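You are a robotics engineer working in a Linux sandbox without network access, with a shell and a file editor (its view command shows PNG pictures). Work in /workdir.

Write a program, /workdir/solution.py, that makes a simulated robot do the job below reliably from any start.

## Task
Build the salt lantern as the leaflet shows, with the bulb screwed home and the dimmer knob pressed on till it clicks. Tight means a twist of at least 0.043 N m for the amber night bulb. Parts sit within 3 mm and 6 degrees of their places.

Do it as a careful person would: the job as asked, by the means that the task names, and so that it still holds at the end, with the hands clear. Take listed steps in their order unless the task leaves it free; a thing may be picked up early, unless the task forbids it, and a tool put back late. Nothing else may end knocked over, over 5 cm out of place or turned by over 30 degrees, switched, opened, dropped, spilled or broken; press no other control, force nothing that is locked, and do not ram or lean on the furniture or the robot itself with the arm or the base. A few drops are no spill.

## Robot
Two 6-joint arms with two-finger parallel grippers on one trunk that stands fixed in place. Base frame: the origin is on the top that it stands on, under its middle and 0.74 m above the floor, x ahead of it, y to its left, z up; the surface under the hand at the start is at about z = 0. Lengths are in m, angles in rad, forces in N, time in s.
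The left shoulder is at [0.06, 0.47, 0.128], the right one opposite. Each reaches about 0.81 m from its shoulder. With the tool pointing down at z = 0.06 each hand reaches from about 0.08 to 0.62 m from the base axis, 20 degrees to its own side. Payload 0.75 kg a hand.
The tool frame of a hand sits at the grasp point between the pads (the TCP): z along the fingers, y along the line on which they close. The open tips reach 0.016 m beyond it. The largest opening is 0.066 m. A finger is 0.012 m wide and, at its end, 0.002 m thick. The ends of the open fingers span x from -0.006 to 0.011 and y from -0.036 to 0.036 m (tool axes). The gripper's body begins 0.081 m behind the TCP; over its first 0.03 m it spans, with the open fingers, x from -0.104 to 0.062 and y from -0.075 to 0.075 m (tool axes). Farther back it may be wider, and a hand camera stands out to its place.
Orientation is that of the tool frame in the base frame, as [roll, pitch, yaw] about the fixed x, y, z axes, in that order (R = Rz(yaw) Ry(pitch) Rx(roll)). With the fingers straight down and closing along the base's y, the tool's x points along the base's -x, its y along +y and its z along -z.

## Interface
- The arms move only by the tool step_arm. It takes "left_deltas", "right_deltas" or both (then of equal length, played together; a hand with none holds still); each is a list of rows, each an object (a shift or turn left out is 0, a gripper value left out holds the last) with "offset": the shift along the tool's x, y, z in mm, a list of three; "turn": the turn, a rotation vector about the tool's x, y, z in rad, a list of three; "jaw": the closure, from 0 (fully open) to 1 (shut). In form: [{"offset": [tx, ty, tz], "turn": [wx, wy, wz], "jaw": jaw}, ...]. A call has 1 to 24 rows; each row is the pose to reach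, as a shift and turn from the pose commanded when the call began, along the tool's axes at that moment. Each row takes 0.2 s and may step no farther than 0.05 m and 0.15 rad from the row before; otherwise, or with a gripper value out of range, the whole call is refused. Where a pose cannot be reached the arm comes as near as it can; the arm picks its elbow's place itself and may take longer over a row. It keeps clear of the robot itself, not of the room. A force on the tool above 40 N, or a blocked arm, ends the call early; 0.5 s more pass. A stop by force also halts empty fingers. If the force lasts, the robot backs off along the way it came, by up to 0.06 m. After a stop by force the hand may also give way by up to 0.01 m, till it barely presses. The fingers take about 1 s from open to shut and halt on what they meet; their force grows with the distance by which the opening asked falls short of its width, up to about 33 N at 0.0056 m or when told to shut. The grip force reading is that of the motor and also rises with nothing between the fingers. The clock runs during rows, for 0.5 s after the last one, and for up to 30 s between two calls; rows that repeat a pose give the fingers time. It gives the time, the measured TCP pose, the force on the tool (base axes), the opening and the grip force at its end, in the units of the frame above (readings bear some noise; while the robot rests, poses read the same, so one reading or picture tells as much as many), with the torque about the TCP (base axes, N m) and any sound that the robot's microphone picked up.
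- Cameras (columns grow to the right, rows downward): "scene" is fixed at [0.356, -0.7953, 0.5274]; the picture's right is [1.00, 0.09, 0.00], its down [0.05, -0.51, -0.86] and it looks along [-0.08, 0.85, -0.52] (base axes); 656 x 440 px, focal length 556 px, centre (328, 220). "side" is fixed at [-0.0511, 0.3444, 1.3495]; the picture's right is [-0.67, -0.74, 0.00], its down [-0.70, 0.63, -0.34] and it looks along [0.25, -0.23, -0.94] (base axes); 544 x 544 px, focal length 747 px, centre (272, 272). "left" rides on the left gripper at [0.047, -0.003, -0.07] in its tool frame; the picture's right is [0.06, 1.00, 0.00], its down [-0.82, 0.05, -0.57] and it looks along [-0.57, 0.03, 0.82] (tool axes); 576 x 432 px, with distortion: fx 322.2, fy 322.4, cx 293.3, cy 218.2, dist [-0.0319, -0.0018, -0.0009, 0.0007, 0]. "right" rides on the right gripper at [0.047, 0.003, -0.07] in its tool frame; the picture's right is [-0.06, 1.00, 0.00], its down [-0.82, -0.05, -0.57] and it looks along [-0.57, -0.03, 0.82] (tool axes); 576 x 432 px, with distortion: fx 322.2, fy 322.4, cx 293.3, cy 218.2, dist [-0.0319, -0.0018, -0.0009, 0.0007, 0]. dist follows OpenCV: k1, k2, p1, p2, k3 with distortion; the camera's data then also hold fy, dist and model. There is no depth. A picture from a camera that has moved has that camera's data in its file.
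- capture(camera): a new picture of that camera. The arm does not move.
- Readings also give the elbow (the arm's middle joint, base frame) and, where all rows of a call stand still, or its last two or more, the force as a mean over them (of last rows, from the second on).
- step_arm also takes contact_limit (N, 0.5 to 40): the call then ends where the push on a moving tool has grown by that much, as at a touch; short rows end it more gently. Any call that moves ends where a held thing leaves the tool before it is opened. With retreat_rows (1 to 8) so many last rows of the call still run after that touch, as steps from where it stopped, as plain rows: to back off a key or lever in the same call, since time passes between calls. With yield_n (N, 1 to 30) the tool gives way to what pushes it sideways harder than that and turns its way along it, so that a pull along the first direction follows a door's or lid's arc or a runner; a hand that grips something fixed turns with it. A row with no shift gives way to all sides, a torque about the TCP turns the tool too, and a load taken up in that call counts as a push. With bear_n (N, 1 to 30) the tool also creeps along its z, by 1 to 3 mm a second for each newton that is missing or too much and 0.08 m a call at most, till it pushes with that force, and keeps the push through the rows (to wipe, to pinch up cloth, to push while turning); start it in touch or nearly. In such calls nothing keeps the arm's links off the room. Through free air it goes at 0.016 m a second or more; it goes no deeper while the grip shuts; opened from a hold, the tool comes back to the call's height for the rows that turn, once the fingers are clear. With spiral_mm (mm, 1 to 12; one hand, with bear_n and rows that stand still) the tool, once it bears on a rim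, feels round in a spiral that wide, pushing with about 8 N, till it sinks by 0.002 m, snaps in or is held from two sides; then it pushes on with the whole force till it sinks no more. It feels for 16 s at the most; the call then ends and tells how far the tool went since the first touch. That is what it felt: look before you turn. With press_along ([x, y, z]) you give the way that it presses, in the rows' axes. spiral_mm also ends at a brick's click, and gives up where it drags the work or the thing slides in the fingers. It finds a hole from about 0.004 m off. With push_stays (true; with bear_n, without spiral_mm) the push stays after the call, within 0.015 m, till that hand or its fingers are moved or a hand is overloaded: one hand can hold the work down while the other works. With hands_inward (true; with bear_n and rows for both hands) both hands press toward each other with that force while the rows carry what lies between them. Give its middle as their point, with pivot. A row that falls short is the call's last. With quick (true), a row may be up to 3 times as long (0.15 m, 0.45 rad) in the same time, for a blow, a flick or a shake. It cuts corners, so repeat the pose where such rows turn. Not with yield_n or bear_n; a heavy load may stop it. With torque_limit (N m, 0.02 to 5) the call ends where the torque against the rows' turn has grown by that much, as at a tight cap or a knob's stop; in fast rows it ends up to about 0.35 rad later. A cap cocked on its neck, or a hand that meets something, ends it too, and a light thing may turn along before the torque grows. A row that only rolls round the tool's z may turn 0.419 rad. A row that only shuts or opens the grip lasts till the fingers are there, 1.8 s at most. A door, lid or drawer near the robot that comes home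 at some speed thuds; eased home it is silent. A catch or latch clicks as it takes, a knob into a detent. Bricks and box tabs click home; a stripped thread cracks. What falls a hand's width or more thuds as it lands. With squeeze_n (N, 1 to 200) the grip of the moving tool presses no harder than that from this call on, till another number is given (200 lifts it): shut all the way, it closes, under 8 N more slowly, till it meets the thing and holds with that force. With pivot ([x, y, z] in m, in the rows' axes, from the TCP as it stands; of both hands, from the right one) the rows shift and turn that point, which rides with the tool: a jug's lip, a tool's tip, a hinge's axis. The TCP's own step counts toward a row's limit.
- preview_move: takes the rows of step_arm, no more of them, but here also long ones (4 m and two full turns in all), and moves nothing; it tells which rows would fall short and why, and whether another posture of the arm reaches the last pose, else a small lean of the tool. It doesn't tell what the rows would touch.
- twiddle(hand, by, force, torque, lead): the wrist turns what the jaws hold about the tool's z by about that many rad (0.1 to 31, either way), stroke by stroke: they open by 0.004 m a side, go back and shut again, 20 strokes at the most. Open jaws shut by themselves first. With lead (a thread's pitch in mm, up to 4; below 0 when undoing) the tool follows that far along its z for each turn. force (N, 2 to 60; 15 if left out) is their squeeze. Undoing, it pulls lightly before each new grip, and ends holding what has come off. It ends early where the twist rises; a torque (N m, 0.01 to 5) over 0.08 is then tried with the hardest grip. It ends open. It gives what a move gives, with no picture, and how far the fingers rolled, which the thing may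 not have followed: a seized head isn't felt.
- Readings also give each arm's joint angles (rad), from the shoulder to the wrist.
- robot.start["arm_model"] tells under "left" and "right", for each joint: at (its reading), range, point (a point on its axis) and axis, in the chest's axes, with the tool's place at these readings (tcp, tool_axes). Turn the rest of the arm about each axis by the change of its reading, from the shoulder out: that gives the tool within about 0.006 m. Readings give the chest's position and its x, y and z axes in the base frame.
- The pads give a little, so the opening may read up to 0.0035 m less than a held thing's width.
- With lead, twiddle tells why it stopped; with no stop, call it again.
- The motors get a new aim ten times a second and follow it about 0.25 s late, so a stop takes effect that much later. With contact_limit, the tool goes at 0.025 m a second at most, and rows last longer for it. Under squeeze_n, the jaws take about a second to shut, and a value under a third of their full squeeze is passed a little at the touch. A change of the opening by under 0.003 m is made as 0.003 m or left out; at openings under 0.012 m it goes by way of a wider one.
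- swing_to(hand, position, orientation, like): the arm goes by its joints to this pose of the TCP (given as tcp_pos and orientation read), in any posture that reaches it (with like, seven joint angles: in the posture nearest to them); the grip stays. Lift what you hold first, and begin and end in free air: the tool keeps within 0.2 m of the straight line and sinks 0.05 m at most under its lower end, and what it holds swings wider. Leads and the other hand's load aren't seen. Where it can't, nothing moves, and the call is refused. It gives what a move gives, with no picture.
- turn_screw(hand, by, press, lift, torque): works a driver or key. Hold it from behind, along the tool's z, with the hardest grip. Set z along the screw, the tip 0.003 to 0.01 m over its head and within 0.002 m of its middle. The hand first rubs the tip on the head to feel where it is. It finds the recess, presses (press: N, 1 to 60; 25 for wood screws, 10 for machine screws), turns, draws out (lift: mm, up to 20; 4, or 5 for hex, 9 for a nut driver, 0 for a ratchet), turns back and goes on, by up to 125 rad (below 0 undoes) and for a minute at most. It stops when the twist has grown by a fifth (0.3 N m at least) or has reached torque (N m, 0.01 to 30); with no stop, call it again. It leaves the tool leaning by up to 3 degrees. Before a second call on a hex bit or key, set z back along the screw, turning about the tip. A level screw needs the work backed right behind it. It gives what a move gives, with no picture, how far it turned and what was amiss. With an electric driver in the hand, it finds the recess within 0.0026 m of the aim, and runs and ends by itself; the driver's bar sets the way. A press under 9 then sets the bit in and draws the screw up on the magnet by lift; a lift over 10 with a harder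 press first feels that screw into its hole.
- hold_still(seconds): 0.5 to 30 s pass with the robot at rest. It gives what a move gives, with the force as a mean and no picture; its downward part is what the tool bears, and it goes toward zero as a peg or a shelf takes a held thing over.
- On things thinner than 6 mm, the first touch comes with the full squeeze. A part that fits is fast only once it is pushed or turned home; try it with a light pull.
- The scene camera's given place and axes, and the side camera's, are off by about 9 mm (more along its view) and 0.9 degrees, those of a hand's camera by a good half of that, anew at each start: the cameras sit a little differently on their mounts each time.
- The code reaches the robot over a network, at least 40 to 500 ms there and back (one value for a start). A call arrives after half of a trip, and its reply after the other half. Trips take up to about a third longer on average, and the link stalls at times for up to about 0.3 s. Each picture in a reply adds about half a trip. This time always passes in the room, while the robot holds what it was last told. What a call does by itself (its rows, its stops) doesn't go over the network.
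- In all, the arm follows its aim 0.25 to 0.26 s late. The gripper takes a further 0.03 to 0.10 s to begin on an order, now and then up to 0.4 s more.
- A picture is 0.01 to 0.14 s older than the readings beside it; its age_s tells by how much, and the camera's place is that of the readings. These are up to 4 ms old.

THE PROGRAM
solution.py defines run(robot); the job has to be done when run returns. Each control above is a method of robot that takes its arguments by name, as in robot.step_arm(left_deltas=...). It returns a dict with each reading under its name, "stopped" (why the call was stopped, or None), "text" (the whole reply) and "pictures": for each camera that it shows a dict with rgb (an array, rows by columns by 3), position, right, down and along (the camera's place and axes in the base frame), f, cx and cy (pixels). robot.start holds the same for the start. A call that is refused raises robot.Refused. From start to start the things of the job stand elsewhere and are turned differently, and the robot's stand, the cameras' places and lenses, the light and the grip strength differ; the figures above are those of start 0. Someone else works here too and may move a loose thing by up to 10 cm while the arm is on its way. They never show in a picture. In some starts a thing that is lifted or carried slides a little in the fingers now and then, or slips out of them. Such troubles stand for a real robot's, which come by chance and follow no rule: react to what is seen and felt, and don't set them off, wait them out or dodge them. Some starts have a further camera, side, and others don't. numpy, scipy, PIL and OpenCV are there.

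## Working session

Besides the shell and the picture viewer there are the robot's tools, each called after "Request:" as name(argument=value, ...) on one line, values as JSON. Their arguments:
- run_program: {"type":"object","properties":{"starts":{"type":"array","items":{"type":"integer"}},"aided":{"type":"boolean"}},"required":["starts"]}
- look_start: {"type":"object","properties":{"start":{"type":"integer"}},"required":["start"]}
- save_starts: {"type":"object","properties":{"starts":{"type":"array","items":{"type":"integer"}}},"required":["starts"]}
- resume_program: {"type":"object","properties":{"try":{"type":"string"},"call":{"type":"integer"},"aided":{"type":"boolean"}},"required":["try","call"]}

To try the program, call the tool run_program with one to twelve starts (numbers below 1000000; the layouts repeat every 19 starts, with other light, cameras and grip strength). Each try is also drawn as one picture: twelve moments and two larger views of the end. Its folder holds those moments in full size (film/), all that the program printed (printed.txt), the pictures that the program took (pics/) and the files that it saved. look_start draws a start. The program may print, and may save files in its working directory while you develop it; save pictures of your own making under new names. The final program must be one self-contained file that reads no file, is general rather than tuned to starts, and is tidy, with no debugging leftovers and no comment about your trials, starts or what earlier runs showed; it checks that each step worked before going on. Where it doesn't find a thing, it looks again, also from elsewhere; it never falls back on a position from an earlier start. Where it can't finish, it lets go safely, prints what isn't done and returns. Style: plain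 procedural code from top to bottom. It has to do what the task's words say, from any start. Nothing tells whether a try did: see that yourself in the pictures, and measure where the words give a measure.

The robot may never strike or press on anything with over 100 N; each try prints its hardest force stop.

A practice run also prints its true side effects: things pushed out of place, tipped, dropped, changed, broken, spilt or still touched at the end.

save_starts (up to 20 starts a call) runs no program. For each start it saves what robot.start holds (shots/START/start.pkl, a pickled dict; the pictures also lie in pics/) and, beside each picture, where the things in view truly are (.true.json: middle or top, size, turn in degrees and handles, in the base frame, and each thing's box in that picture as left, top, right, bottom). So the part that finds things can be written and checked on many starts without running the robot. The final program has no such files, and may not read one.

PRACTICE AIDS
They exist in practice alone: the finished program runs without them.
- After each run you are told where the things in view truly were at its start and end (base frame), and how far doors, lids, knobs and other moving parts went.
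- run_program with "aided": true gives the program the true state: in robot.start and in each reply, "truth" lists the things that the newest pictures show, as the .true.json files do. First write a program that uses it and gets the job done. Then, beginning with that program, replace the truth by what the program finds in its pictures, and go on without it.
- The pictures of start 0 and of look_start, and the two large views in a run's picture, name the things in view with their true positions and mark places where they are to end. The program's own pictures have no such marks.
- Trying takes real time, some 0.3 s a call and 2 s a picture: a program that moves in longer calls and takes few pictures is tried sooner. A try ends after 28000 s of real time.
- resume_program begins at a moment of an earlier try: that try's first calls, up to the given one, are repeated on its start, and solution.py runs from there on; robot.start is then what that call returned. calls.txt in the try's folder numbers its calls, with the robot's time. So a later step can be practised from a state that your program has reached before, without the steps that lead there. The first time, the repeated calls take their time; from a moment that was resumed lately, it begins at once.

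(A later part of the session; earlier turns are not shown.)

```bash
cd /workdir && cat src/h_grip.py src/j_steps.py
```

```text
# ---------------------------------------------------------------- choosing a grip

PAD = np.array([0.002, 0.0, 0.008])
TIP = np.array([0.0025, 0.0, 0.016])
DOWN = np.diag([-1.0, 1.0, -1.0])
WIDTH = {'knob': 0.026, 'reflector': 0.052, 'bulb': 0.026, 'post': 0.026, 'tile': 0.012, 'roof': 0.0515, 'dome': 0.054}
OPENING = {'knob': 0.046, 'reflector': WIDEST, 'bulb': 0.039, 'post': 0.044, 'tile': 0.030, 'roof': 0.063, 'dome': WIDEST}
WAIST = {'knob': 0.012, 'reflector': 0.0105, 'dome': 0.018, 'bulb': 0.026}
DEPTHS = ((0.0, 0.044), (0.4, 0.030), (1.0, 0.018))
ROUND = flat(0.0, 0.0, 0.0, np.arange(24) * 15 * DEG)


def grip(point, bearing, tilt):
    """The tool's pose, in a part's axes, with the pads at the point. With tilt above 0 the camera is uppermost."""
    return pose(point, spun(bearing, 2) @ DOWN @ spun(tilt * DEG, 1)) @ pose(-PAD)


def post_grip(high, k, tilt):
    """The pads lie beside the groove that they would else sink into."""
    return grip((-0.005 * (1 - k % 2), 0.005 * (k % 2), high), k * np.pi / 2, tilt)


def grips_of(kind):
    """Pairs of a cost and a grip with which a part can be built in."""
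    if kind in ('knob', 'reflector', 'dome'):
        return [((t / 25) ** 2, grip((0, 0, WAIST[kind] + abs(t) * 0.02 * MM), 0, t)) for t in range(-40, 41, 10)]
    if kind == 'bulb':
        return [(cost, pose((0, 0, high + PAD[2]), DOWN)) for cost, high in ((0.0, 0.041), (0.8, 0.045))]
    if kind == 'post':
        return [((t / 30) ** 2 + cost, post_grip(POST_HIGH - down, k, t))
                for cost, down in DEPTHS for k in range(4) for t in range(-50, 51, 10)]
    if kind == 'tile':
        return [((t / 30) ** 2 + cost, grip((0, 0, TILE_HIGH - down), side * np.pi / 2, t))
                for cost, down in DEPTHS for side in (-1, 1) for t in range(-40, 41, 10)]
    return [((t / 20) ** 2, turn(z=k * np.pi / 2) @ grip((0, 0.0473, 0.0095), side, t))
            for k in range(4) for side in (0, np.pi) for t in range(-30, 31, 10)]


def any_grips(kind):
    """Pairs of a cost and a grip with which a part can be taken up however it lies, and be handed over."""
    tilts = range(-165, 181, 15)
    if kind in LOOSE:
        heights = ((0.0, WAIST[kind]), (0.6, 0.042))[:1 + (kind == 'bulb')]
        return [(cost + 150 * out, grip((0, 0, high), 0, t) @ shift(z=-out))
                for cost, high in heights for out in (0, 0.0035) for t in tilts]
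    if kind == 'post':
        return [(abs(z - 0.04) * 15, post_grip(z, k, t)) for z in (0.02, 0.04, 0.065, 0.095) for k in range(4) for t in tilts]
    if kind == 'tile':
        return [(0.0, grip((0, 0, TILE_HIGH / 2), side * np.pi / 2, t) @ shift(z=-out))
                for out in (0.01, 0.03) for side in (-1, 1) for t in tilts]
    return [(cost, over @ hold) for cost, hold in grips_of(kind) for over in (np.eye(4), shift(z=ROOF_HIGH) @ turn(x=np.pi))]


def fits_hand(kind, hold):
    """Whether the part keeps clear of the gripper's body and the camera in this grip."""
    solids = np.array([np.r_[s[:3], np.eye(3).ravel(), s[3:]] for s in SHAPES[kind]['solids']])
    return (depth_to(solids, apply(hold, BODY_BALLS[:, :3])) - BODY_BALLS[:, 3]).min() > 0.007


def depth_of(kind, hold):
    """How far the part reaches back between the fingers, from their tips."""
    solids = SHAPES[kind]['solids']
    rims = np.vstack([solids[:, :3] + solids[:, 3:6] * corner for corner in np.column_stack(grid_of(*[(-1, 1)] * 3))])
    return float(np.clip(0.016 - apply(inv(hold), rims)[:, 2].min(), 0.015, 0.06))


def reach_cost(job, hand, tools, rise):
    """The strain of tool poses together with that of the same poses raised, and drawn back."""
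    low, high, back = (joints_to(job, hand, poses) for poses in (tools, shift(z=rise) @ tools, tools @ shift(z=-0.06)))
    return (strain_of(low) + 0.5 * strain_of(high) + 0.3 * np.minimum(strain_of(back), 12)
            + np.where(np.abs(low - high).max(-1) > 0.3 + 8 * rise, np.inf, 0))


def cheapest_clear(job, hand, tools, costs, rise, solids, balls, limit=np.inf):
    """Of these tool poses, the cost and index of the best one that the hand can come down to without touching."""
    best = (limit, None)
    for i in np.argsort(costs):
        if costs[i] >= best[0]:
            break
        way = np.array([tools[i], shift(z=0.006) @ tools[i], shift(z=rise / 2) @ tools[i], shift(z=rise) @ tools[i],
                        tools[i] @ shift(z=-0.02), tools[i] @ shift(z=-0.04), tools[i] @ shift(z=-0.06)])
        room = clearances(job, hand, joints_to(job, hand, way), solids, balls)
        total = costs[i] + 4 * max(0, 1 - room[1:].min() / 0.009) ** 2
        if room.min() > 0 and total < best[0]:
            best = (total, i)
    return best


def fixed_obstacles(job, hand, name):
    return obstacles(job, hand, [n for n in job['scene'] if n == name or kind_of(chain(job['scene'], n)[-1]) in HANDS])


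def spins_of(kind):
    return ROUND if kind in LOOSE else ROUND[:1]


def takes_of(job, name, hand, grips):
    """The costs of the grips that fit, the grips, the part's equal turns, and the costs of reaching each grip at each turn."""
    kind, at = kind_of(name), world_of(job['scene'], name)
    spins = spins_of(kind)
    base, holds = (np.array(column) for column in zip(*[g for g in grips if fits_hand(kind, g[1])]))
    tools = at @ spins @ holds[:, None]
    before = tools @ np.array([[shift(z=-depth_of(kind, hold) - 0.012)] for hold in holds])
    slant = np.abs(tools[..., 2, 1])
    costs = reach_cost(job, hand, tools, 0.03) + 3 * slant
    for failed in job['failed grips']:
        costs += 3 * (np.abs(tools - failed) < (0.2, 0.2, 0.2, 0.015)).all((2, 3))
    possible = (slant < (0.75 if kind == 'tile' else 0.6)) & (tools[..., 2, 2] < -0.3)
    possible &= np.isfinite(strain_of(joints_to(job, hand, before)))
    return base, holds, spins, np.where(possible, costs, np.inf)


def plan_grip(job, name, seats, rise):
    """The cost, hand and grip that take a part from where it is to one of the seats (poses in the world's axes).
    The grip is in the part's axes."""
    kind, at = kind_of(name), world_of(job['scene'], name)
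    best = (np.inf, None, None)
    for hand in HANDS:
        solids, balls = fixed_obstacles(job, hand, name), hand_balls(OPENING[kind], WIDTH[kind])
        base, holds, spins, take_costs = takes_of(job, name, hand, grips_of(kind))
        put_costs = reach_cost(job, hand, seats @ holds[:, None], rise)
        least = base + take_costs.min(1) + put_costs.min(1)
        for g in np.argsort(least):
            if least[g] >= best[0]:
                break
            take, i = cheapest_clear(job, hand, at @ spins @ holds[g], take_costs[g], 0.03, solids, balls)
            if i is not None:
                total, j = cheapest_clear(job, hand, seats @ holds[g], base[g] + take + put_costs[g], rise, solids, balls, best[0])
                if j is not None:
                    best = (total, hand, spins[i] @ holds[g])
    return best


def final_grips(job, name, hand, seats, rise):
    """Pairs of a cost and a grip with which this hand can bring a part to one of the seats."""
    kind = kind_of(name)
    solids, balls = fixed_obstacles(job, hand, name), hand_balls(OPENING[kind], WIDTH[kind])
    found = []
    for base, hold in grips_of(kind):
        if fits_hand(kind, hold):
            cost, j = cheapest_clear(job, hand, seats @ hold, base + reach_cost(job, hand, seats @ hold, rise), rise, solids, balls)
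            if j is not None:
                found.append((cost, hold))
    return sorted(found, key=lambda pair: pair[0])[:30]


def room_between(kind, first, second):
    """How near two hands come when one takes a part, with the second grip, from the other."""
    def swept(hold, gap, backs):
        balls = hand_balls(gap)
        return np.vstack([np.c_[apply(hold @ shift(z=-back), balls[:, :3]), balls[:, 3]] for back in backs])

    gaps = []
    for staying, moving in ((first, second), (second, first)):
        a, b = swept(staying, WIDTH[kind], (0,)), swept(moving, OPENING[kind], (0, 0.012, 0.03, 0.06))
        gaps.append((np.linalg.norm(a[:, None, :3] - b[:, :3], axis=2) - a[:, 3:] - b[:, 3]).min())
    return min(gaps)


def plan_handover(job, name, giver, first, grips):
    """The cost, the giver's tool pose and the taker's grip (one of these) for passing a part on in the air."""
    kind, taker = kind_of(name), OTHER[giver]
    options = []
    for cost, hold in grips:
        for spin in spins_of(kind)[::2]:
            room = room_between(kind, first, spin @ hold)
            if room > 0.0005:
                options.append((cost + 6 * max(0, 1 - room / 0.009) ** 2, spin @ hold))
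    if not options:
        return np.inf, None, None
    x, y, z, bearing, lean, roll = grid_of((0.21, 0.28, 0.35), (-0.1, 0.0, 0.1), (0.15, 0.21, 0.28), np.arange(-4, 5) * 20 * DEG,
                                           np.arange(0, 101, 20) * DEG, np.arange(12) * 30 * DEG)
    bearing = bearing + np.arctan2(y - SHOULDER[taker][1], x - SHOULDER[taker][0])
    tools = pose(np.c_[x, y, z], spun(bearing, 2) @ spun(np.pi - lean, 1) @ spun(roll, 2))
    costs = 8 * z + lean ** 2 + sum(strain_of(joints_to(job, taker, tools @ shift(z=-back))) for back in (0, 0.06))
    tools, costs = tools[np.argsort(costs)[:6000]], np.sort(costs)[:6000]
    solids = fixed_obstacles(job, giver, name)
    best = (np.inf, None, None)
    for cost, hold in sorted(options, key=lambda pair: pair[0])[:8]:
        others = tools @ inv(hold) @ first
        totals = cost + costs + sum(strain_of(joints_to(job, giver, others @ shift(z=-back))) for back in (0, 0.06))
        apart = WRIST_TO_TCP * (others[:, 1, 2] - tools[:, 1, 2]) * np.sign(SHOULDER[taker][1])
        totals[apart < 0.12] = np.inf
        for some in np.array_split(np.argsort(totals)[:600], 12):
            if totals[some[0]] >= best[0]:
                break
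            for hand, poses, grasp in ((taker, tools, hold), (giver, others, first)):
                balls = np.vstack([hand_balls(OPENING[kind]), part_balls(kind, inv(grasp))])
                totals[some[clearances(job, hand, joints_to(job, hand, poses[some]), solids, balls) < 0.025]] = np.inf
            i = some[np.argmin(totals[some])]
            if totals[i] < best[0]:
                best = (totals[i], others[i], hold)
    return best


def can_pass(kind, first, second):
    return any(first[:3, 2] @ hold[:3, 2] > -0.6 and room_between(kind, first, hold) > 0.005
               for hold in spins_of(kind)[::6] @ second)


def one_step_back(kind, grips):
    """From each hand's pairs of a cost and a grip, those from which a part can be handed over to one of them."""
    found = {}
    for hand in HANDS:
        pairs = [(7 + base + next((cost for cost, then in grips[OTHER[hand]][:8] if can_pass(kind, hold, then)), np.inf), hold)
                 for base, hold in any_grips(kind) if grips[OTHER[hand]] and fits_hand(kind, hold)]
        found[hand] = sorted([pair for pair in pairs if np.isfinite(pair[0])], key=lambda pair: pair[0])
    return found


def plan_passing(job, name, starts, seats, rise):
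    """The best first handover toward a grip that suits a seat, at once or after one or two more. Starts are triples of
    a cost, a hand and its grip, cheapest first. Gives the whole cost, the start's index, the giver's tool pose and
    the taker's grip."""
    grips = {hand: final_grips(job, name, hand, seats, rise) for hand in HANDS}
    best = (np.inf, 0, None, None)
    for more in range(3):
        for i, (cost, giver, first) in enumerate(starts):
            if cost + 2 + 7 * more < best[0]:
                passing, tool, hold = plan_handover(job, name, giver, first, grips[OTHER[giver]])
                if cost + passing < best[0]:
                    best = (cost + passing, i, tool, hold)
        if more == 2 or best[0] < starts[0][0] + 9 + 7 * more:
            return best
        grips = one_step_back(kind_of(name), grips)


def ways_to_take(job, name):
    """Triples of a cost, a hand and a grip with which a part can be taken up as it lies, cheapest first."""
    kind, at = kind_of(name), world_of(job['scene'], name)
    found = []
    for hand in HANDS:
        solids, balls = fixed_obstacles(job, hand, name), hand_balls(OPENING[kind])
        base, holds, spins, costs = takes_of(job, name, hand, any_grips(kind))
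        tools = at @ spins @ holds[:, None]
        costs = costs + base[:, None] + 2 * (1 + tools[..., 2, 2])
        for g in np.argsort(costs.min(1))[:40]:
            cost, i = cheapest_clear(job, hand, tools[g], costs[g], 0.03, solids, balls)
            if i is not None:
                found.append((cost, hand, spins[i] @ holds[g]))
    return sorted(found, key=lambda way: way[0])


def plan_relay(job, name, seats, rise):
    """The cost, hand and grip for taking a part up so that it can be handed on till it can be brought to a seat."""
    ways = ways_to_take(job, name)
    if not ways:
        return np.inf, None, None
    cost, i, _, _ = plan_passing(job, name, ways, seats, rise)
    return (min(cost, 40), *ways[i][1:])


def plan_seat(job, name, seats, rise):
    """The cost and index of the seat that suits the grip on a held part best; the index is None if none does."""
    hand = job['scene'][name]['parent']
    tools = shift(z=0.004) @ seats @ inv(job['scene'][name]['at'])
    return cheapest_clear(job, hand, tools, reach_cost(job, hand, tools, rise), rise, fixed_obstacles(job, hand, name),
                          hand_balls(job[hand]['gap'], min(WIDEST, job[hand]['gap'] + 0.012)))


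def seats_of(kind, k=0):
    """Where a part belongs, in the plinth's axes, in all its equal turns; and the height over that at which it first
    meets what takes it."""
    quarter = turn(z=k * np.pi / 2)
    roof = POST_HIGH - HOLE_DEEP
    return {'knob': (shift(y=SHAFT_AT) @ ROUND, SHAFT_HIGH),
            'reflector': (ROUND, SOCKET_HIGH),
            'bulb': (shift(z=SOCKET_HIGH - 0.014) @ ROUND, 0.014),
            'post': (quarter @ shift(POST_REACH, -POST_REACH, -HOLE_DEEP) @ ROUND[:1], HOLE_DEEP),
            'tile': (quarter @ shift(0.0562) @ ROUND[::12], roof),
            'roof': (shift(z=roof) @ ROUND[::6], 0.010),
            'dome': (shift(z=roof + ROOF_HIGH - 0.008) @ ROUND, 0.008)}[kind]
# ---------------------------------------------------------------- the steps

COUNT = {'knob': 1, 'reflector': 1, 'bulb': 1, 'post': 4, 'tile': 4, 'roof': 1, 'dome': 1}
TIGHT = 0.065
PITCH = 2.8
STROKE = 3.2


def open_seats(job, kind):
    return [k for k in range(COUNT[kind]) if (kind, k) not in job['built']]


def world_seats(job, kind, k):
    """A seat's equal poses in the world's axes, and the height from which a part is brought down to it."""
    seats, entry = seats_of(kind, k)
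    return world_of(job['scene'], 'plinth') @ seats, entry + 0.012


def find_again(job, name):
    """Searches for a thing that is gone, beginning where it was last seen. It may have been moved, or have fallen."""
    if not is_lost(job, name):
        return True
    fallen = name not in job['scene']
    last = (job['last seen'].get(name, job['scene']['board']['at']) if fallen else world_of(job['scene'], name))[:3, 3]
    if fallen or kind_of(name) in BOXES:
        return find_fallen(job, name, last) or (name in LOOSE and find_things(job, [name]))
    return find_things(job, [name], last) or (name in LOOSE and find_fallen(job, name, last))


def make_room(job, name):
    """Moves a loose part that lies close to this one to a free place; tells whether there was one."""
    def middle(part):
        return apply(world_of(job['scene'], part), SHAPES[kind_of(part)]['solids'][0, :3])

    near = [(np.linalg.norm(middle(other) - middle(name)), other) for other in LOOSE
            if other != name and is_known(job, other) and other not in job['built'].values()]
    for distance, other in sorted(near):
        ways = ways_to_take(job, other) if distance < 0.08 else []
        if ways:
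            park(job, OTHER[ways[0][1]])
            pick_up(job, other, *ways[0][1:])
            lift(job, ways[0][1], 0.03)
            look(job, ways[0][1])
            set_aside(job, other)
            return True
    return False


def take_part(job, kind):
    """Takes up the next part: for the open seat that is hardest to reach, the one that suits it best."""
    if kind == 'bulb' and kind in job['scene']:
        job['scene'][kind]['missing'] = True
    names = [name for name in PARTS if kind_of(name) == kind and name not in job['built'].values()]
    names = [name for name in names if find_again(job, name)]
    demand(names, f'the {kind} is not to be found')
    names = [name for name in names if job['scene'][name].get('fallen')] or names
    plans = [min([(*plan_grip(job, name, *world_seats(job, kind, k)), name, k) for name in names], key=lambda plan: plan[0])
             for k in open_seats(job, kind)]
    cost, hand, hold, name, k = max(plans, key=lambda plan: plan[0])
    if cost > 6:
        cost, hand, hold = min((cost, hand, hold), plan_relay(job, name, *world_seats(job, kind, k)), key=lambda plan: plan[0])
    if cost > 25 and make_room(job, name):
        raise Setback(f'another part lay in the way of the {kind}')
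    if hand:
        park(job, OTHER[hand])
        pick_up(job, name, hand, hold)
    elif kind == 'tile' and abs(world_of(job['scene'], name)[2, 0]) > 0.5:
        hand = raise_tile(job, name)
    else:
        forget(job, name)
        raise Setback(f'the {kind} seems to lie where the hands cannot take it')
    job['meant for'] = k
    lift(job, hand, 0.03)
    look(job, hand)
    return name


def seat_for(job, name):
    """The number and pose of an open seat that the held part can be brought to with the present grip, or None."""
    kind = kind_of(name)
    if kind == 'bulb' and job['scene'][name]['at'][2, 2] > -np.cos(7 * DEG):
        return None
    options = [(*plan_seat(job, name, *world_seats(job, kind, k)), k) for k in open_seats(job, kind)]
    cost, i, k = min(options, key=lambda option: option[0] - 3 * (option[2] == job['meant for']))
    return (k, seats_of(kind, k)[0][i]) if cost < 8 else None


def turn_bulb(job, hand, angle):
    """Turns the bulb between the fingers by this angle at most; tells whether the twist rose."""
    reply = take_in(job, job['robot'].twiddle(hand=hand, by=angle, force=SQUEEZE['bulb'], torque=TIGHT,
                                              lead=PITCH * np.sign(angle)))
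    lose_aim(job, hand)
    return 'twist' in str(reply['stopped'])


def off_home(job, name, seat):
    """How far a part that was let go is from its seat: sideways, above, and in lean."""
    off = six_of(inv(seat) @ job['scene'][name]['at'])
    return np.linalg.norm(off[:2]), off[2], np.linalg.norm(off[3:5])


def build_in(job, kind):
    """Brings one part of this kind to its seat. The bulb gets its first turn."""
    scene = job['scene']
    if held_part(job) and kind_of(held_part(job)) != kind:
        set_aside(job, held_part(job))
    name = held_part(job) or take_part(job, kind)
    for _ in range(3):
        if not seat_for(job, name):
            hand_over(job, name, *world_seats(job, kind, job['meant for']))
    demand(seat_for(job, name), f'no grip was found that suits the {kind}')
    (k, seat), hand = seat_for(job, name), scene[name]['parent']
    insert(job, name, seat)
    if kind == 'bulb':
        park(job, OTHER[hand])
        turn_bulb(job, hand, 2 * np.pi)
    let_go(job, name, seat @ shift(z=0.005 * (kind == 'bulb')))
    job['built'][kind, k] = name
    look(job, hand, OTHER[hand])
    aside, above, lean = off_home(job, name, seat)
    unseen = scene[name]['missing'] or (kind == 'dome' and scene[name]['support'] < 0.7)
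    if unseen or aside > 0.004 or above > (0.011 if kind == 'bulb' else 0.004) or lean > 6 * DEG:
        unbuild(job, name)
        raise Setback(f'the {kind} is not home')


def come_over(job, name, point, aims, costs, gap):
    """Brings the hand that suits best over a point of a part and looks at it; gives that hand and the best of the aims
    (tool poses from the point)."""
    tools, options = pose(apply(world_of(job['scene'], name), point)) @ aims, []
    for hand in HANDS:
        totals = costs + reach_cost(job, hand, tools, 0.03) + 0.3 * np.abs(joints_to(job, hand, tools) - job[hand]['q']).sum(1)
        options.append((*cheapest_clear(job, hand, tools, totals, 0.03, fixed_obstacles(job, hand, name), hand_balls(gap)), hand))
    _, i, hand = min(options, key=lambda option: option[0])
    demand(i is not None and park(job, OTHER[hand]), f'the {name} is out of reach')
    set_jaw(job, hand, gap, squeeze_n=200)
    demand(travel(job, hand, joints_to(job, hand, shift(z=0.02 + gap / 2) @ tools[i])), f'there is no way to the {name}')
    try:
        eye_up(job, name, hand)
    except Setback:
        unbuild(job, name)
        raise
    return hand, aims[i]


def press_knob(job):
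    """Presses the knob with the shut fingertips, ever harder, till it clicks."""
    tilts = np.repeat([0, -12, 12, -24, 24], len(ROUND)) * DEG
    aims = np.tile(ROUND, (5, 1, 1)) @ pose(axes=DOWN @ spun(tilts, 1)) @ pose(-TIP)
    hand, aim = come_over(job, 'knob', 0.016 * UP, aims, 8 * tilts ** 2, 0.0)
    target = pose(apply(world_of(job['scene'], 'knob'), 0.016 * UP)) @ aim
    slide(job, hand, shift(z=0.004) @ target, 0.004)
    steer(job, hand, target, TIP)
    slide(job, hand, shift(z=-0.002) @ target, 0.0015, free=False)
    for _ in range(8):
        if job['clicked'] or job['reply'][hand + '_force'][2] > 31 or not bear_down(job, hand, 5, TIP):
            break
    lift(job, hand, 0.03)
    demand(job['clicked'], 'the knob did not click')


def roll_wrist(job, hand, angle, sink=0.0, **options):
    """Rolls the hand with its last joint till that reads this angle, and lets it sink so far meanwhile."""
    arm = job[hand]
    step = np.r_[(joints_to(job, hand, shift(z=-sink) @ true_tool(job, hand)) - arm['q'])[:5], angle - arm['q'][5]]
    return send(job, hand, np.linspace(arm['aim'], arm['aim'] + step, int(abs(step[5]) / 0.14) + 2)[1:], **options)


def run_bulb_down(job, hand, height):
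    """Turns the loose bulb in strokes of the wrist, till it is nearly this much lower."""
    sink = PITCH * MM * STROKE / (2 * np.pi)
    for _ in range(min(3, int((height - 0.001) / sink))):
        roll_wrist(job, hand, -STROKE / 2)
        set_jaw(job, hand, 0.0, squeeze_n=SQUEEZE['bulb'])
        send(job, hand, [job[hand]['aim']] * 2)
        is_loose = roll_wrist(job, hand, STROKE / 2, sink, torque_limit=1.5 * TIGHT)
        set_jaw(job, hand, OPENING['bulb'])
        if not is_loose:
            break
    roll_wrist(job, hand, -STROKE / 2)


def tighten_bulb(job):
    """Screws the bulb down till the twist has risen twice running, and looks whether it is home. If it jammed before,
    it is first turned back."""
    scene, seat = job['scene'], seats_of('bulb')[0][0]
    hand, aim = come_over(job, 'bulb', 0.041 * UP, ROUND @ pose(PAD[2] * UP, DOWN), 0.0, OPENING['bulb'])
    target = pose(apply(world_of(scene, 'plinth'), (scene['bulb']['at'][2, 3] + 0.041) * UP)) @ aim
    slide(job, hand, shift(z=0.01) @ target, 0.005)
    slide(job, hand, target, 0.003)
    steer(job, hand, target, PAD * UP, 0.5 * MM)
    if job['jammed']:
        turn_bulb(job, hand, -3.0)
    else:
        run_bulb_down(job, hand, off_home(job, 'bulb', seat)[1])
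    risen = turn_bulb(job, hand, 5.0) and turn_bulb(job, hand, 1.5) and true_tool(job, hand)[2, 3] > target[2, 3] - 0.022
    put(job, 'bulb', seat, doubt_of(0.5, 3, 0.5, 0), 'plinth', doubt_of(0.3, 0.3, 0.3, 0))
    draw_back(job, hand, OPENING['bulb'], 0.04)
    spots = apply(world_of(scene, 'bulb'), np.outer((0.015, 0.04, 0.06), UP))
    go_to_look(job, OTHER[hand], spots, (0.2, 0.25), np.array([30, 40]) * DEG)
    eye_up(job, 'bulb', OTHER[hand], hand)
    job['tight'] = risen and off_home(job, 'bulb', seat)[1] < 0.002
    job['jammed'] = risen and not job['tight']
    demand(job['tight'], 'the bulb is not screwed home')


def whats_left(job):
    """The steps that are not done, in the leaflet's order."""
    steps = []
    for kind in COUNT:
        steps += [kind] * len(open_seats(job, kind))
        steps += ['pressing the knob'] * (kind == 'knob' and not job['clicked'])
        steps += ['tightening the bulb'] * (kind == 'bulb' and not job['tight'])
    return steps


def do_step(job, step):
    demand(find_again(job, 'plinth'), 'the plinth is not to be found')
    if step == 'pressing the knob':
        press_knob(job)
    elif step == 'tightening the bulb':
        tighten_bulb(job)
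    else:
        build_in(job, step)


def attempt(job, action, *arguments):
    """Tells whether an action went through."""
    try:
        action(job, *arguments)
    except (Setback, job['robot'].Refused) as setback:
        print(f'Setback: {setback}.')
        return False
    return True


def run(robot):
    job = new_job(robot)
    setbacks = 0 if attempt(job, survey) else np.inf
    while whats_left(job) and setbacks < 9:
        setbacks = 0 if attempt(job, do_step, whats_left(job)[0]) else setbacks + 1
        held = held_part(job)
        if held and (setbacks == 9 or (setbacks % 3 == 0 and kind_of(held) != 'tile')):
            attempt(job, set_aside, held)
    for hand in HANDS:
        attempt(job, park, hand)
    print('Not done: ' + ', '.join(whats_left(job)) + '.' if whats_left(job) else 'The lantern is built.')
```

```bash
cd /workdir && cat src/i_handle.py dev/harness.py dev/common.py dev/full.py dev/e9.py dev/drop.py
```

```text
# ---------------------------------------------------------------- taking

SQUEEZE = {'bulb': 15}


def is_aloft(f):
    """Whether a part is being handed over."""
    return f['least'][2] > 2 * MM


def find_close(job, views, name):
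    """Finds a part that is a few millimetres from where it was thought to be."""
    f, kind = job['scene'][name], kind_of(name)
    at = world_of(job['scene'], name)
    aloft = is_aloft(f)
    steps = np.r_[0, np.arange(-10.5, 11, 1.5) if aloft else np.arange(-21, 22, 1.5)] * MM
    yaws = np.r_[0, np.arange(-40, 41, 5)] if kind == 'bulb' else np.r_[0, np.arange(-9, 10, 1.5)] * (kind not in LOOSE)
    x, y, z, yaw = grid_of(steps, steps, steps if aloft else [0.0], [0.0] if aloft or not yaws.any() else yaws * DEG)
    middle = apply(at, SHAPES[kind]['solids'][0, :3])
    poses = likely_poses(job, views, name, pose(middle) @ flat(x, y, z, yaw) @ pose(-middle) @ at, 5)
    best = try_poses(job, views, name, [at, *poses], np.maximum(f['doubt'], (f['least'] > 0) * doubt_of(2, 1, 1, 1)), (6, 3))[0]
    if best['support'] > 0.6 and best['count'] > 25:
        f.update(at=best['at'], guess=best['at'], missing=False, support=best['support'])


def eye_up(job, name, *hands):
    """Looks at a thing, and makes sure that it is where it was or close by."""
    views = look(job, *hands)
    f = job['scene'][name]
    if f['support'] < 0.72 and f['count'] > (60 if name == 'plinth' else 11):
        find_close(job, views, name)
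        demand(not f['missing'], f'the {kind_of(name)} is not where it was')
    return views


def draw_back(job, hand, gap, distance, upward=0.0):
    """Opens the fingers and draws the hand back along them."""
    set_jaw(job, hand, min(WIDEST, gap))
    tool = true_tool(job, hand)
    slide(job, hand, pose(distance * unit(upward * UP - tool[:3, 2])) @ tool, 0.006)


def pick_up(job, name, hand, hold):
    """Takes a part with this grip (in its own axes)."""
    scene, kind = job['scene'], kind_of(name)
    back = depth_of(kind, hold) + 0.012
    job['failed grips'].append(world_of(scene, name) @ hold)
    set_jaw(job, hand, OPENING[kind])
    far, near = (joints_to(job, hand, world_of(scene, name) @ hold @ shift(z=-back - more)) for more in (0.018, 0.004))
    demand(travel(job, hand, far if np.isfinite(strain_of(far)) else near), f'there is no way to the {kind}')
    views = eye_up(job, name, hand)
    if kind == 'bulb' and not is_aloft(scene[name]):
        check_ends(job, views)
    for _ in range(2):
        slide(job, hand, world_of(scene, name) @ hold @ shift(z=-back), 0.004)
        eye_up(job, name, hand)
        target = world_of(scene, name) @ hold
        aside = np.linalg.norm(apply(inv(target), true_tool(job, hand)[:3, 3])[:2])
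        if aside < 0.004:
            break
    demand(aside < 0.01, f'the hand does not get in line with the {kind}')
    scene[name]['missing'] = scene[name]['count'] > 30 and scene[name]['support'] < 0.68
    demand(not scene[name]['missing'], f'what lies there does not look like the {kind}')
    arrived = glide(job, hand, joints_to(job, hand, np.array([target @ shift(z=-d) for d in (back - 0.008, back / 2, 0)])),
                    0.004, free=False)
    off = apply(inv(true_tool(job, hand)) @ target, PAD) - PAD
    if arrived and np.linalg.norm(off) < 0.007:
        set_jaw(job, hand, 0.0, squeeze_n=SQUEEZE.get(kind, 200))
        send(job, hand, [job[hand]['aim']] * 3)
        if abs(job[hand]['gap'] + 0.0015 - WIDTH[kind]) < 0.004:
            put(job, name, pose(off * (1, 0, 1)) @ inv(hold), 0.0, hand)
            scene[name]['width'], job['failed grips'] = job[hand]['gap'], []
            return
    draw_back(job, hand, OPENING[kind], back)
    raise Setback(f'the fingers did not get hold of the {kind}')


def lift(job, hand, rise, stride=0.006):
    return slide(job, hand, shift(z=rise) @ true_tool(job, hand), stride)


def held_at(job, name):
    f = job['scene'][name]
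    return true_tool(job, f['parent']) @ f['carried']


def hand_over(job, name, seats, rise):
    """Passes a held part to the other hand, for a grip that suits one of the seats."""
    scene, kind = job['scene'], kind_of(name)
    held = scene[name]
    giver, taker = held['parent'], OTHER[held['parent']]
    _, _, tool, hold = plan_passing(job, name, [(0.0, giver, inv(held['at']))], seats, rise)
    demand(tool is not None and park(job, taker) and travel(job, giver, joints_to(job, giver, tool)),
           f'the {kind} cannot be handed over')
    views = look(job, giver)
    if kind == 'bulb':
        check_ends(job, views)
    put(job, name, inv(scene['board']['at']) @ held_at(job, name), doubt_of(2.5, 2.5, 1.5, 0 if kind in LOOSE else 1.5))
    try:
        pick_up(job, name, taker, hold)
    except Setback:
        scene[name] = held
        raise
    draw_back(job, giver, OPENING[kind], depth_of(kind, inv(held['at'])) + 0.035)
    look(job, taker)
    park(job, giver)


# ---------------------------------------------------------------- placing
# For each kind: the depths under the rim that its foot is brought to on its way in, and the depth that proves it in.

ENTRY = {'knob': ((-2, 1, 4), 1.8), 'reflector': ((-2, 3, 8), 4), 'bulb': ((-2, 2, 6), 2.5), 'post': ((-1, 6, 10), 6.5),
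         'tile': ((-2, 3, 8), 4), 'roof': ((-2, 3, 8), 4), 'dome': ((-2, 3, 7), 4)}
ASIDES = MM * np.array([(0, 0), (0, 0), (1, 0), (-1, 0), (0, 1), (0, -1)])


def joints_for(job, name, poses):
    """The readings at which the held part has these poses, in the plinth's axes."""
    f = job['scene'][name]
    return joints_to(job, f['parent'], world_of(job['scene'], 'plinth') @ np.array(poses) @ inv(f['carried']))


def carry(job, name, poses, stride=0.0015, **options):
    return glide(job, job['scene'][name]['parent'], joints_for(job, name, poses), stride, **options)


def off_seat(job, name, seat):
    """Where the held part is, in its seat's axes."""
    return six_of(inv(world_of(job['scene'], 'plinth') @ seat) @ held_at(job, name))


def rim_of(kind):
    """Points, in a part's axes, around where it first meets what takes it."""
    half = {'tile': (0.008, 0.046), 'roof': (0.074, 0.074), 'reflector': (0.027, 0.027), 'dome': (0.027, 0.027)}.get(kind, (0.015, 0.015))
    return np.array([(a * half[0], b * half[1], z) for a, b in CORNERS for z in (0.0, 0.008)])


def watch(job, name, spots):
    """Brings the free hand's camera to see the spots from across the line of sight of the working hand's."""
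    hand = job['scene'][name]['parent']
    sight = spots.mean(0) - world_of(job['scene'], hand + ' eye')[:3, 3]
    angles = np.array((30, 45, 60, 120, 135, 150) if kind_of(name) == 'tile' else (30, 50, 70, 90, 110, 130, 150))
    avoid = job['watched from'].setdefault(name, [])
    go_to_look(job, OTHER[hand], spots, (0.20, 0.24, 0.29), np.array([30, 38, 22, 48]) * DEG,
               np.arctan2(sight[1], sight[0]) + np.r_[angles, -angles] * DEG, avoid)
    avoid.append(world_of(job['scene'], OTHER[hand] + ' eye')[:3, 3])


def way_in(kind, toward, depths):
    """A part's poses, in its seat's axes, with its lowest point at these depths (mm) under the rim that takes it.
    It leans toward the shoulder and rights itself as it sinks, which keeps every joint moving one way. A post goes in
    corner first and is drawn into that corner of its hole."""
    depths, entry = np.array(depths, float), seats_of(kind)[1]
    if kind == 'post':
        corner = np.sign(toward) * (1, 1, 0)
        lean = np.interp(depths, (-24, -1, 6, 11, 14), (20, 14, 9.5, 3, 0)) * DEG
        inside = np.interp(depths, (-1, 6, 10, 14), (4, -3, -2, 0.6)) * MM
        return np.array([pose((0.0136 - u) * corner + (entry - d * MM) * UP, rot(a * unit(np.cross(UP, corner))))
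                         @ pose(-0.013 * corner) for d, a, u in zip(depths, lean, inside)])
    axis = spun(30 * DEG, 2) @ unit(np.cross(UP, toward))
    return np.array([pose((entry - d * MM) * UP, rot((ENTRY[kind][0][-1] - d) * 0.2 * DEG * axis)) for d in depths])


def depth_in(job, name, seat):
    """How far the held part is under the rim: a post with its lowest corner, a tile and the roof with their highest."""
    kind = kind_of(name)
    half = {'post': (0.013, 0.013), 'tile': (0, 0.043), 'roof': (POST_REACH, POST_REACH)}.get(kind, (0, 0))
    heights = apply(nudge(off_seat(job, name, seat)), np.c_[np.array(CORNERS) * half, np.zeros(4)])[:, 2]
    return seats_of(kind)[1] - (heights.min() if kind == 'post' else heights.max())


def choose_lean(job, name, seat):
    """The way, in the seat's axes, that the part is best leant on its way in."""
    hand, kind = job['scene'][name]['parent'], kind_of(name)
    toward = unit(apply(inv(world_of(job['scene'], 'plinth') @ seat), SHOULDER[hand]) * (1, 1, 0))
    solids, balls = fixed_obstacles(job, hand, name), hand_balls(job[hand]['gap'])
    options = []
    for angle in (0, 45, -45, 90, -90, 135, -135, 180):
        q = joints_for(job, name, seat @ way_in(kind, spun(angle * DEG, 2) @ toward, (-20, -8, 3, ENTRY[kind][0][-1])))
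        room = clearances(job, hand, q, solids, balls).min()
        options.append((min(strain_of(q).max(), 50) + abs(angle) / 60 + 4 * max(0, 1 - room / 0.009) ** 2, angle))
    return spun(min(options)[1] * DEG, 2) @ toward


def on_posts(job, kind, seat):
    """A tile's or the roof's seat, moved to where the tops of its posts really are."""
    if kind not in ('tile', 'roof'):
        return seat
    tops = np.array([[apply(at, POST_HIGH * UP)[:2] @ (1, 1j) for at in (seats_of('post', k)[0][0], job['scene'][name]['at'])]
                     for (other, k), name in job['built'].items() if other == 'post'])
    meant, real = tops[np.abs(tops[:, 0] - seat[:2, 3] @ (1, 1j)) < 0.08].T
    yaw = np.angle(((real - real.mean()) * (meant - meant.mean()).conj()).sum())
    return flat(real.mean().real, real.mean().imag, 0.0, yaw) @ shift(-meant.mean().real, -meant.mean().imag) @ seat


def enter(job, name, seat, toward, aside):
    """Tries once to bring the held part's foot into its seat; tells whether it went in."""
    f, kind = job['scene'][name], kind_of(name)
    hand, (depths, enough) = f['parent'], ENTRY[kind]
    for _ in range(3):
        hover = on_posts(job, kind, seat) @ shift(*aside) @ way_in(kind, toward, (-20, -8))
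        carry(job, name, hover[:1], 0.006)
        carry(job, name, hover[1:])
        eye_up(job, 'plinth', hand, OTHER[hand])
        demand(not f['missing'], f'the {kind} is not seen in the hand')
        goal = on_posts(job, kind, seat) @ shift(*aside)
        off = off_seat(job, name, goal @ way_in(kind, toward, [-8])[0])
        if np.linalg.norm(off[:2]) < (0.004 if kind == 'post' else 0.002) and abs(off[2]) < 0.005 and np.linalg.norm(off[3:]) < 2.5 * DEG:
            break
    demand(np.linalg.norm(off[:3]) < 0.008, f'the {kind} cannot be brought over its place')
    carry(job, name, goal @ way_in(kind, toward, depths), free=False, rest=2)
    look(job, hand, OTHER[hand])
    return not f['missing'] and depth_in(job, name, seat) > enough * MM


def lower(job, name, seat):
    """Lowers the entered part, upright, on to its seat; tells whether it got there."""
    start = off_seat(job, name, seat)[2]
    if start > 0.016:
        heights = np.linspace(start, 0.008, int(start / 0.02) + 2)[1:]
        if not carry(job, name, [seat @ shift(z=z) for z in heights], 0.003, free=False, contact_limit=16):
            return False
    return carry(job, name, [seat @ shift(z=-0.001)], 0.002, free=False, rest=2)


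def draw_out(job, name, seat):
    """Lifts the held part clear of the rim."""
    hand = job['scene'][name]['parent']
    lift(job, hand, max(0, seats_of(kind_of(name))[1] - off_seat(job, name, seat)[2]) + 0.012, 0.003)
    if job[hand]['lost']:
        lift(job, hand, 0.02)
        renew_aim(job, hand)


def insert(job, name, seat):
    """Brings the held part into its seat, and keeps hold of it."""
    scene, kind = job['scene'], kind_of(name)
    hand, entry = scene[name]['parent'], seats_of(kind)[1]
    toward = choose_lean(job, name, seat)
    park(job, OTHER[hand])
    demand(travel(job, hand, joints_for(job, name, seat @ way_in(kind, toward, [-22]))[0]), f'there is no way to carry the {kind}')
    watch(job, name, apply(world_of(scene, 'plinth') @ seat @ shift(z=entry + MM), rim_of(kind)))
    for aside in ASIDES:
        if enter(job, name, seat, toward, aside):
            if kind == 'bulb':
                carry(job, name, [seat @ shift(z=entry - 0.008)], free=False)
                return
            if lower(job, name, on_posts(job, kind, seat)) or (kind == 'knob' and job['clicked']):
                look(job, hand, OTHER[hand])
                if off_seat(job, name, seat)[2] < (0.015 if kind == 'tile' else 0.005):
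                    return
        draw_out(job, name, seat)
        demand(plan_seat(job, name, world_of(scene, 'plinth') @ seat[None], entry + 0.012)[1] is not None,
               f'the {kind} has swung in the fingers')
    raise Setback(f'the {kind} does not go in')


def let_go(job, name, at, parent='plinth'):
    """Leaves the held part at this pose."""
    f, kind = job['scene'][name], kind_of(name)
    put(job, name, at, doubt_of(1, 2, 1, 0 if kind in LOOSE else 1), parent, doubt_of(0.4, 0.4, 0.3, 0.3))
    draw_back(job, f['parent'], WIDTH[kind] + 0.014, depth_of(kind, inv(f['at'])) + 0.015, 1.0)


def unbuild(job, name):
    """Takes a part for loose again, where it is."""
    scene = job['scene']
    job['built'] = {seat: other for seat, other in job['built'].items() if other != name}
    job['clicked'] &= name != 'knob'
    missing = scene[name]['missing']
    put(job, name, inv(scene['board']['at']) @ world_of(scene, name), doubt_of(2, 2, 2, 0 if name in LOOSE else 2),
        least=doubt_of(2, 1, 2, 0 if name in LOOSE else 2))
    scene[name]['missing'] = missing


def free_places(job, hand, reach):
    """Level places on the mat and the table with this much room round them."""
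    solids = obstacles(job, hand)
    places = []
    for point in on_board(job, *np.column_stack(grid_of(np.arange(-0.26, 0.12, 0.025), np.arange(-0.38, 0.39, 0.025), [0.0]))):
        level, inside = level_at(job, point)
        if reach < abs(inside) < 0.5 and depth_to(solids[solids[:, 2] + solids[:, 14] > 0.01], point[None] + 0.015 * UP)[0] > reach + 0.05:
            places.append(point + level * UP)
    return np.reshape(places, (-1, 3))


def set_aside(job, name):
    """Puts the held part down on a free place, if possible the right way up."""
    scene, kind = job['scene'], kind_of(name)
    hand = scene[name]['parent']
    places = free_places(job, hand, {'post': 0.03, 'tile': 0.05, 'roof': 0.09}.get(kind, 0.025))
    rests = np.array([spin @ rest @ roll for rest in RESTS[kind] for spin in ROUND[::2]
                      for roll in (spins_of(kind)[::3] if abs(rest[2, 2]) < 0.5 else ROUND[:1])])
    poses = (pose(places)[:, None] @ rests).reshape(-1, 4, 4)
    tools = shift(z=0.003) @ poses @ inv(scene[name]['at'])
    costs = (reach_cost(job, hand, tools, 0.03) + 6 * np.abs(poses[:, 2, 2] - RESTS[kind][0][2, 2])
             + 20 * np.linalg.norm(poses[:, :2, 3] - (0.27, 0.25 * np.sign(SHOULDER[hand][1])), axis=1) + 3 * (1 + tools[:, 2, 2]))
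    costs[np.argsort(costs)[600:]] = np.inf
    _, i = cheapest_clear(job, hand, tools, costs, 0.03, fixed_obstacles(job, hand, name), hand_balls(OPENING[kind]))
    demand(i is not None and park(job, OTHER[hand]) and travel(job, hand, joints_to(job, hand, shift(z=0.03) @ tools[i])),
           f'there is no place to put the {kind} down')
    look(job, hand)
    down = inv(world_of(scene, 'plinth')) @ np.array([shift(z=z) @ poses[i] for z in (0.008, -0.001)])
    carry(job, name, down, 0.003, free=False, rest=2)
    let_go(job, name, inv(scene['board']['at']) @ poses[i], 'board')
    unbuild(job, name)
import pickle,time,traceback,copy,os,sys
np.set_printoptions(precision=1,suppress=True,linewidth=200)
DEV={'n':0,'calls':[],'looks':[],'marks':{},'log':[],'t0':time.time()}
SIX=np.array([1e3,1e3,1e3,1/DEG,1/DEG,1/DEG])
def log(*a):
    DEV['log'].append(f"[{DEV['n']}] "+' '.join(f'{x:.2f}' if isinstance(x,(float,np.floating)) else str(x) for x in a))
def slim(job):
    j={k:v for k,v in job.items() if k not in('robot','reply')}
    for h in HANDS: j[h]={**j[h],'view':{k:v for k,v in j[h]['view'].items() if k in('focal','centre','dist')}}
    j['scene']={n:{**f,'form':'kit' if f['form'] is SHAPES.get(kind_of(n),0) else f['form']} for n,f in j['scene'].items()}
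    return pickle.dumps(j)
def unslim(b,robot=None):
    job=pickle.loads(b);job['robot']=robot
    for n,f in job['scene'].items():
        if isinstance(f['form'],str): f['form']=SHAPES[kind_of(n)]
    for h in HANDS:
        job[h]['view']['blind']=np.zeros((432,576),np.uint8);mask_fingers(job[h]['view'],job[h]['mount'],job[h]['gap'])
    return job
class Proxy:
    def __init__(s,r): s.r=r;s.start=r.start;s.Refused=r.Refused
    def __getattr__(s,name):
        def call(**kw):
            try: out=getattr(s.r,name)(**kw)
            except s.Refused as e: log('REFUSED',name,e);raise
            DEV['n']+=1
            keep={k:v for k,v in out.items() if k!='pictures'};keep['pictures']={c:{k:v for k,v in p.items() if k!='rgb'} for c,p in out.get('pictures',{}).items()}
            for c,p in out.get('pictures',{}).items(): keep['pictures'][c]['png']=cv2.imencode('.png',np.asarray(p['rgb']),[cv2.IMWRITE_PNG_COMPRESSION,1])[1]
            DEV['calls'].append((DEV['n'],name,kw,keep))
            if out.get('truth'): DEV['truth']=out['truth']
            if name!='capture':
                extra=[l for l in out['text'].split('\n') if not l.startswith(('time:','left_','right_','chest ','left joints allow','right joints allow','stops so far','head pan')) and l.strip()]
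                if extra or out['stopped']: log('SAYS',name,out['stopped'],' | '.join(extra)[:400])
            return out
        return call
def mark(job,label):
    DEV['marks'][label]=(DEV['n'],slim(job));log('MARK',label,'cpu',time.process_time(),'wall',time.time()-DEV['t0'])
def resume(robot,run,label):
    n,b=pickle.load(open(f'/workdir/runs/{run}/marks.pkl','rb'))[label];job=unslim(b,robot);DEV['n']=n
    job['reply']=robot.start
    return job
_look=look
def look(job,*hands):
    before=slim(job);views=_look(job,*hands);DEV['looks'].append((DEV['n'],hands,before,slim(job)))
    job['located']=all(job[h]['located'] for h in hands);log('look',hands,[job[h]['located'] for h in hands],' '.join(f"{n.replace(' ','')}:{f['support']:.2f}/{f['count']}" for n,f in job['scene'].items() if f.get('count',0)>=12 and(f['support']<0.8 or n in('board','plinth') or f['parent'] in HANDS)))
    return views
_correct=correct_fix
def correct_fix(job,hand,seen,spread):
    d=six_of(inv(over_board(job['fix'],hand,job[hand]['q']))@seen)*SIX;ok=_correct(job,hand,seen,spread)
    if not ok or DEV.get('verbose'): log('fix',hand,ok,d.round(2).tolist())
    return ok
_run=globals().get('run')
def run(robot):
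    try: (globals().get('experiment') or _run)(Proxy(robot))
    except SystemExit: pass
    except Exception: log(traceback.format_exc());print(traceback.format_exc()[-700:])
    finally:
        log('END cpu',time.process_time())
        open('log.txt','w').write('\n'.join(DEV['log'])+'\n');pickle.dump(DEV['marks'],open('marks.pkl','wb'))
        pickle.dump({k:DEV[k] for k in('calls','looks')},open('log.pkl','wb'))
def say_truth(word):
    log('   truth',[(t['centre'],t['yaw'],t['tilt']) for t in DEV.get('truth',[]) if word in t['name']])
def state(job,hand):
    r=job['reply']
    return f"F {np.array(r.get(hand+'_mean force',r[hand+'_force']))} gap {job[hand]['gap']*1e3:.1f}"
def tilt_of(G): return np.degrees(np.arctan2(np.hypot(G[0,2],G[1,2]),-G[2,2]))*np.sign(G[2,0])
def slip_of(f): return six_of(pose(-PAD)@f['at']@inv(f['gripped'])@pose(PAD))*SIX
def wrapped(fn):
    old=globals()[fn.__name__]
    return lambda *a,**kw:fn(old,*a,**kw)
def spy(fn): globals()[fn.__name__]=wrapped(fn);return globals()[fn.__name__]
@spy
def look(old,job,*hands):
    v=old(job,*hands);name=load_of(job,hands[0])
    if job['located']: DEV['log'].pop()
    if name:
        f=job['scene'][name];log('   look  off',off_seat(job,name,DEV['aimed'])*SIX if 'aimed' in DEV and len(hands)>1 else '','slip',slip_of(f),f"{f['support']:.2f}/{f['count']}")
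    return v
@spy
def carry(old,job,name,poses,*a,**kw):
    r=old(job,name,poses,*a,**kw);DEV['aimed']=poses[-1]
    log('   carry off',off_seat(job,name,poses[-1])*SIX,state(job,job['scene'][name]['parent']));return r
@spy
def enter(old,job,name,seat,toward,aside):
    ok=old(job,name,seat,toward,aside);log('ENTER',name,ok,depth_in(job,name,seat)*1e3);return ok
@spy
def pick_up(old,job,name,hand,hold):
    log('PICK',name,hand,f'tilt {tilt_of(hold):.0f} z {apply(hold,PAD)[2]*1e3:.0f}');old(job,name,hand,hold)
    log('   got',six_of(job['scene'][name]['at']@hold)[:3]*1e3,state(job,hand))
@spy
def eye_up(old,job,name,*hands):
    a=world_of(job['scene'],name)
    try: return old(job,name,*hands)
    finally:
        f=job['scene'][name];d=six_of(inv(a)@world_of(job['scene'],name))*SIX
        if name!='plinth' or f['support']<.72: log('   eye',name,d,f"{f['support']:.2f}/{f['count']}")
@spy
def insert(old,job,name,seat):
    mark(job,name+' held');old(job,name,seat);mark(job,name+' in')
@spy
def bear_down(old,job,hand,*a):
    r=old(job,hand,*a);log('   press',state(job,hand));return r
@spy
def do_step(old,job,step):
    DEV['steps']=DEV.get('steps',0)+1;mark(job,f"step {DEV['steps']}");before=set(job['built'].values())
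    if step==DEV.get('stop'): raise SystemExit
    try: old(job,step)
    except Setback as e: log('SETBACK',step,e);raise
    for (kind,k),n in job['built'].items():
        if n not in before: f=job['scene'][n];log('BUILT',n,k,min((six_of(inv(s)@f['at'])*SIX for s in seats_of(kind,k)[0]),key=lambda d:abs(d[5])),f"{f['support']:.2f}/{f['count']}")
def go_on(job,limit=4):
    n=0
    while whats_left(job) and n<limit:
        try: do_step(job,whats_left(job)[0]);n=0
        except Setback as e: print('Setback:',e);n+=1
@spy
def set_aside(old,job,name):
    log('ASIDE',name)
    try: old(job,name)
    except Setback as e: log('SETBACK aside',e);raise
@spy
def tighten_bulb(old,job):
    try: old(job)
    finally: log('   bulb',np.array(off_home(job,'bulb',seats_of('bulb')[0][0]))*(1e3,1e3,1/DEG));say_truth('bulb')
@spy
def note_part(old,job,name,f):
    old(job,name,f);log('FOUND',name,world_of(job['scene'],name)[:3,3]*1e3,f"{f['support']:.2f}/{f['count']}")
def drop_tile(job,dice):
    """practice only: takes the next tile and lets it fall somewhere on its way"""
    name=take_part(job,'tile');hand=job['scene'][name]['parent']
    k=job['meant for'];seat=(seat_for(job,name) or (k,seats_of('tile',k)[0][0]))[1]
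    goal=joints_for(job,name,seat@way_in('tile',choose_lean(job,name,seat),[-22]))[0] if seat_for(job,name) else joints_to(job,hand,shift(y=-0.1,z=0.12)@true_tool(job,hand))
    route=find_route(job,hand,goal);at=job[hand]['q'];qs=[]
    for g in route: qs+=list(in_steps(hand,at,g,0.01));at=g
    cut=int(len(qs)*dice.uniform(0.25,0.9));done=[g for g in route if any(np.allclose(g,q) for q in qs[:cut])]
    glide(job,hand,done+[qs[cut]]);p=true_tool(job,hand)[:3,3]*1e3
    forget(job,name);set_jaw(job,hand,0.018);send(job,hand,[job[hand]['aim']]*5)
    log('DROP',name,p);return name,hand
def experiment(robot):
    job=resume(robot,RUN,LABEL);dice=np.random.default_rng(SEED)
    for k in range(4):
        try: name,hand=drop_tile(job,dice)
        except Setback as e: log('SETBACK',e);continue
        job['built']['gone',k]=name
        park(job,hand);robot.capture(camera='scene');say_truth('tile');mark(job,f'drop {k}')
def drop_tile(job,dice):
    """practice only: takes the next tile and lets it fall somewhere on its way"""
    name=take_part(job,'tile');hand=job['scene'][name]['parent']
    k=job['meant for'];seat=(seat_for(job,name) or (k,seats_of('tile',k)[0][0]))[1]
    goal=joints_for(job,name,seat@way_in('tile',choose_lean(job,name,seat),[-22]))[0] if seat_for(job,name) else joints_to(job,hand,shift(y=-0.1,z=0.12)@true_tool(job,hand))
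    route=find_route(job,hand,goal);at=job[hand]['q'];qs=[]
    for g in route: qs+=list(in_steps(hand,at,g,0.01));at=g
    cut=int(len(qs)*dice.uniform(0.25,0.9));done=[g for g in route if any(np.allclose(g,q) for q in qs[:cut])]
    glide(job,hand,done+[qs[cut]]);p=true_tool(job,hand)[:3,3]*1e3
    forget(job,name);set_jaw(job,hand,0.018);send(job,hand,[job[hand]['aim']]*5)
    log('DROP',name,p);return name,hand
```

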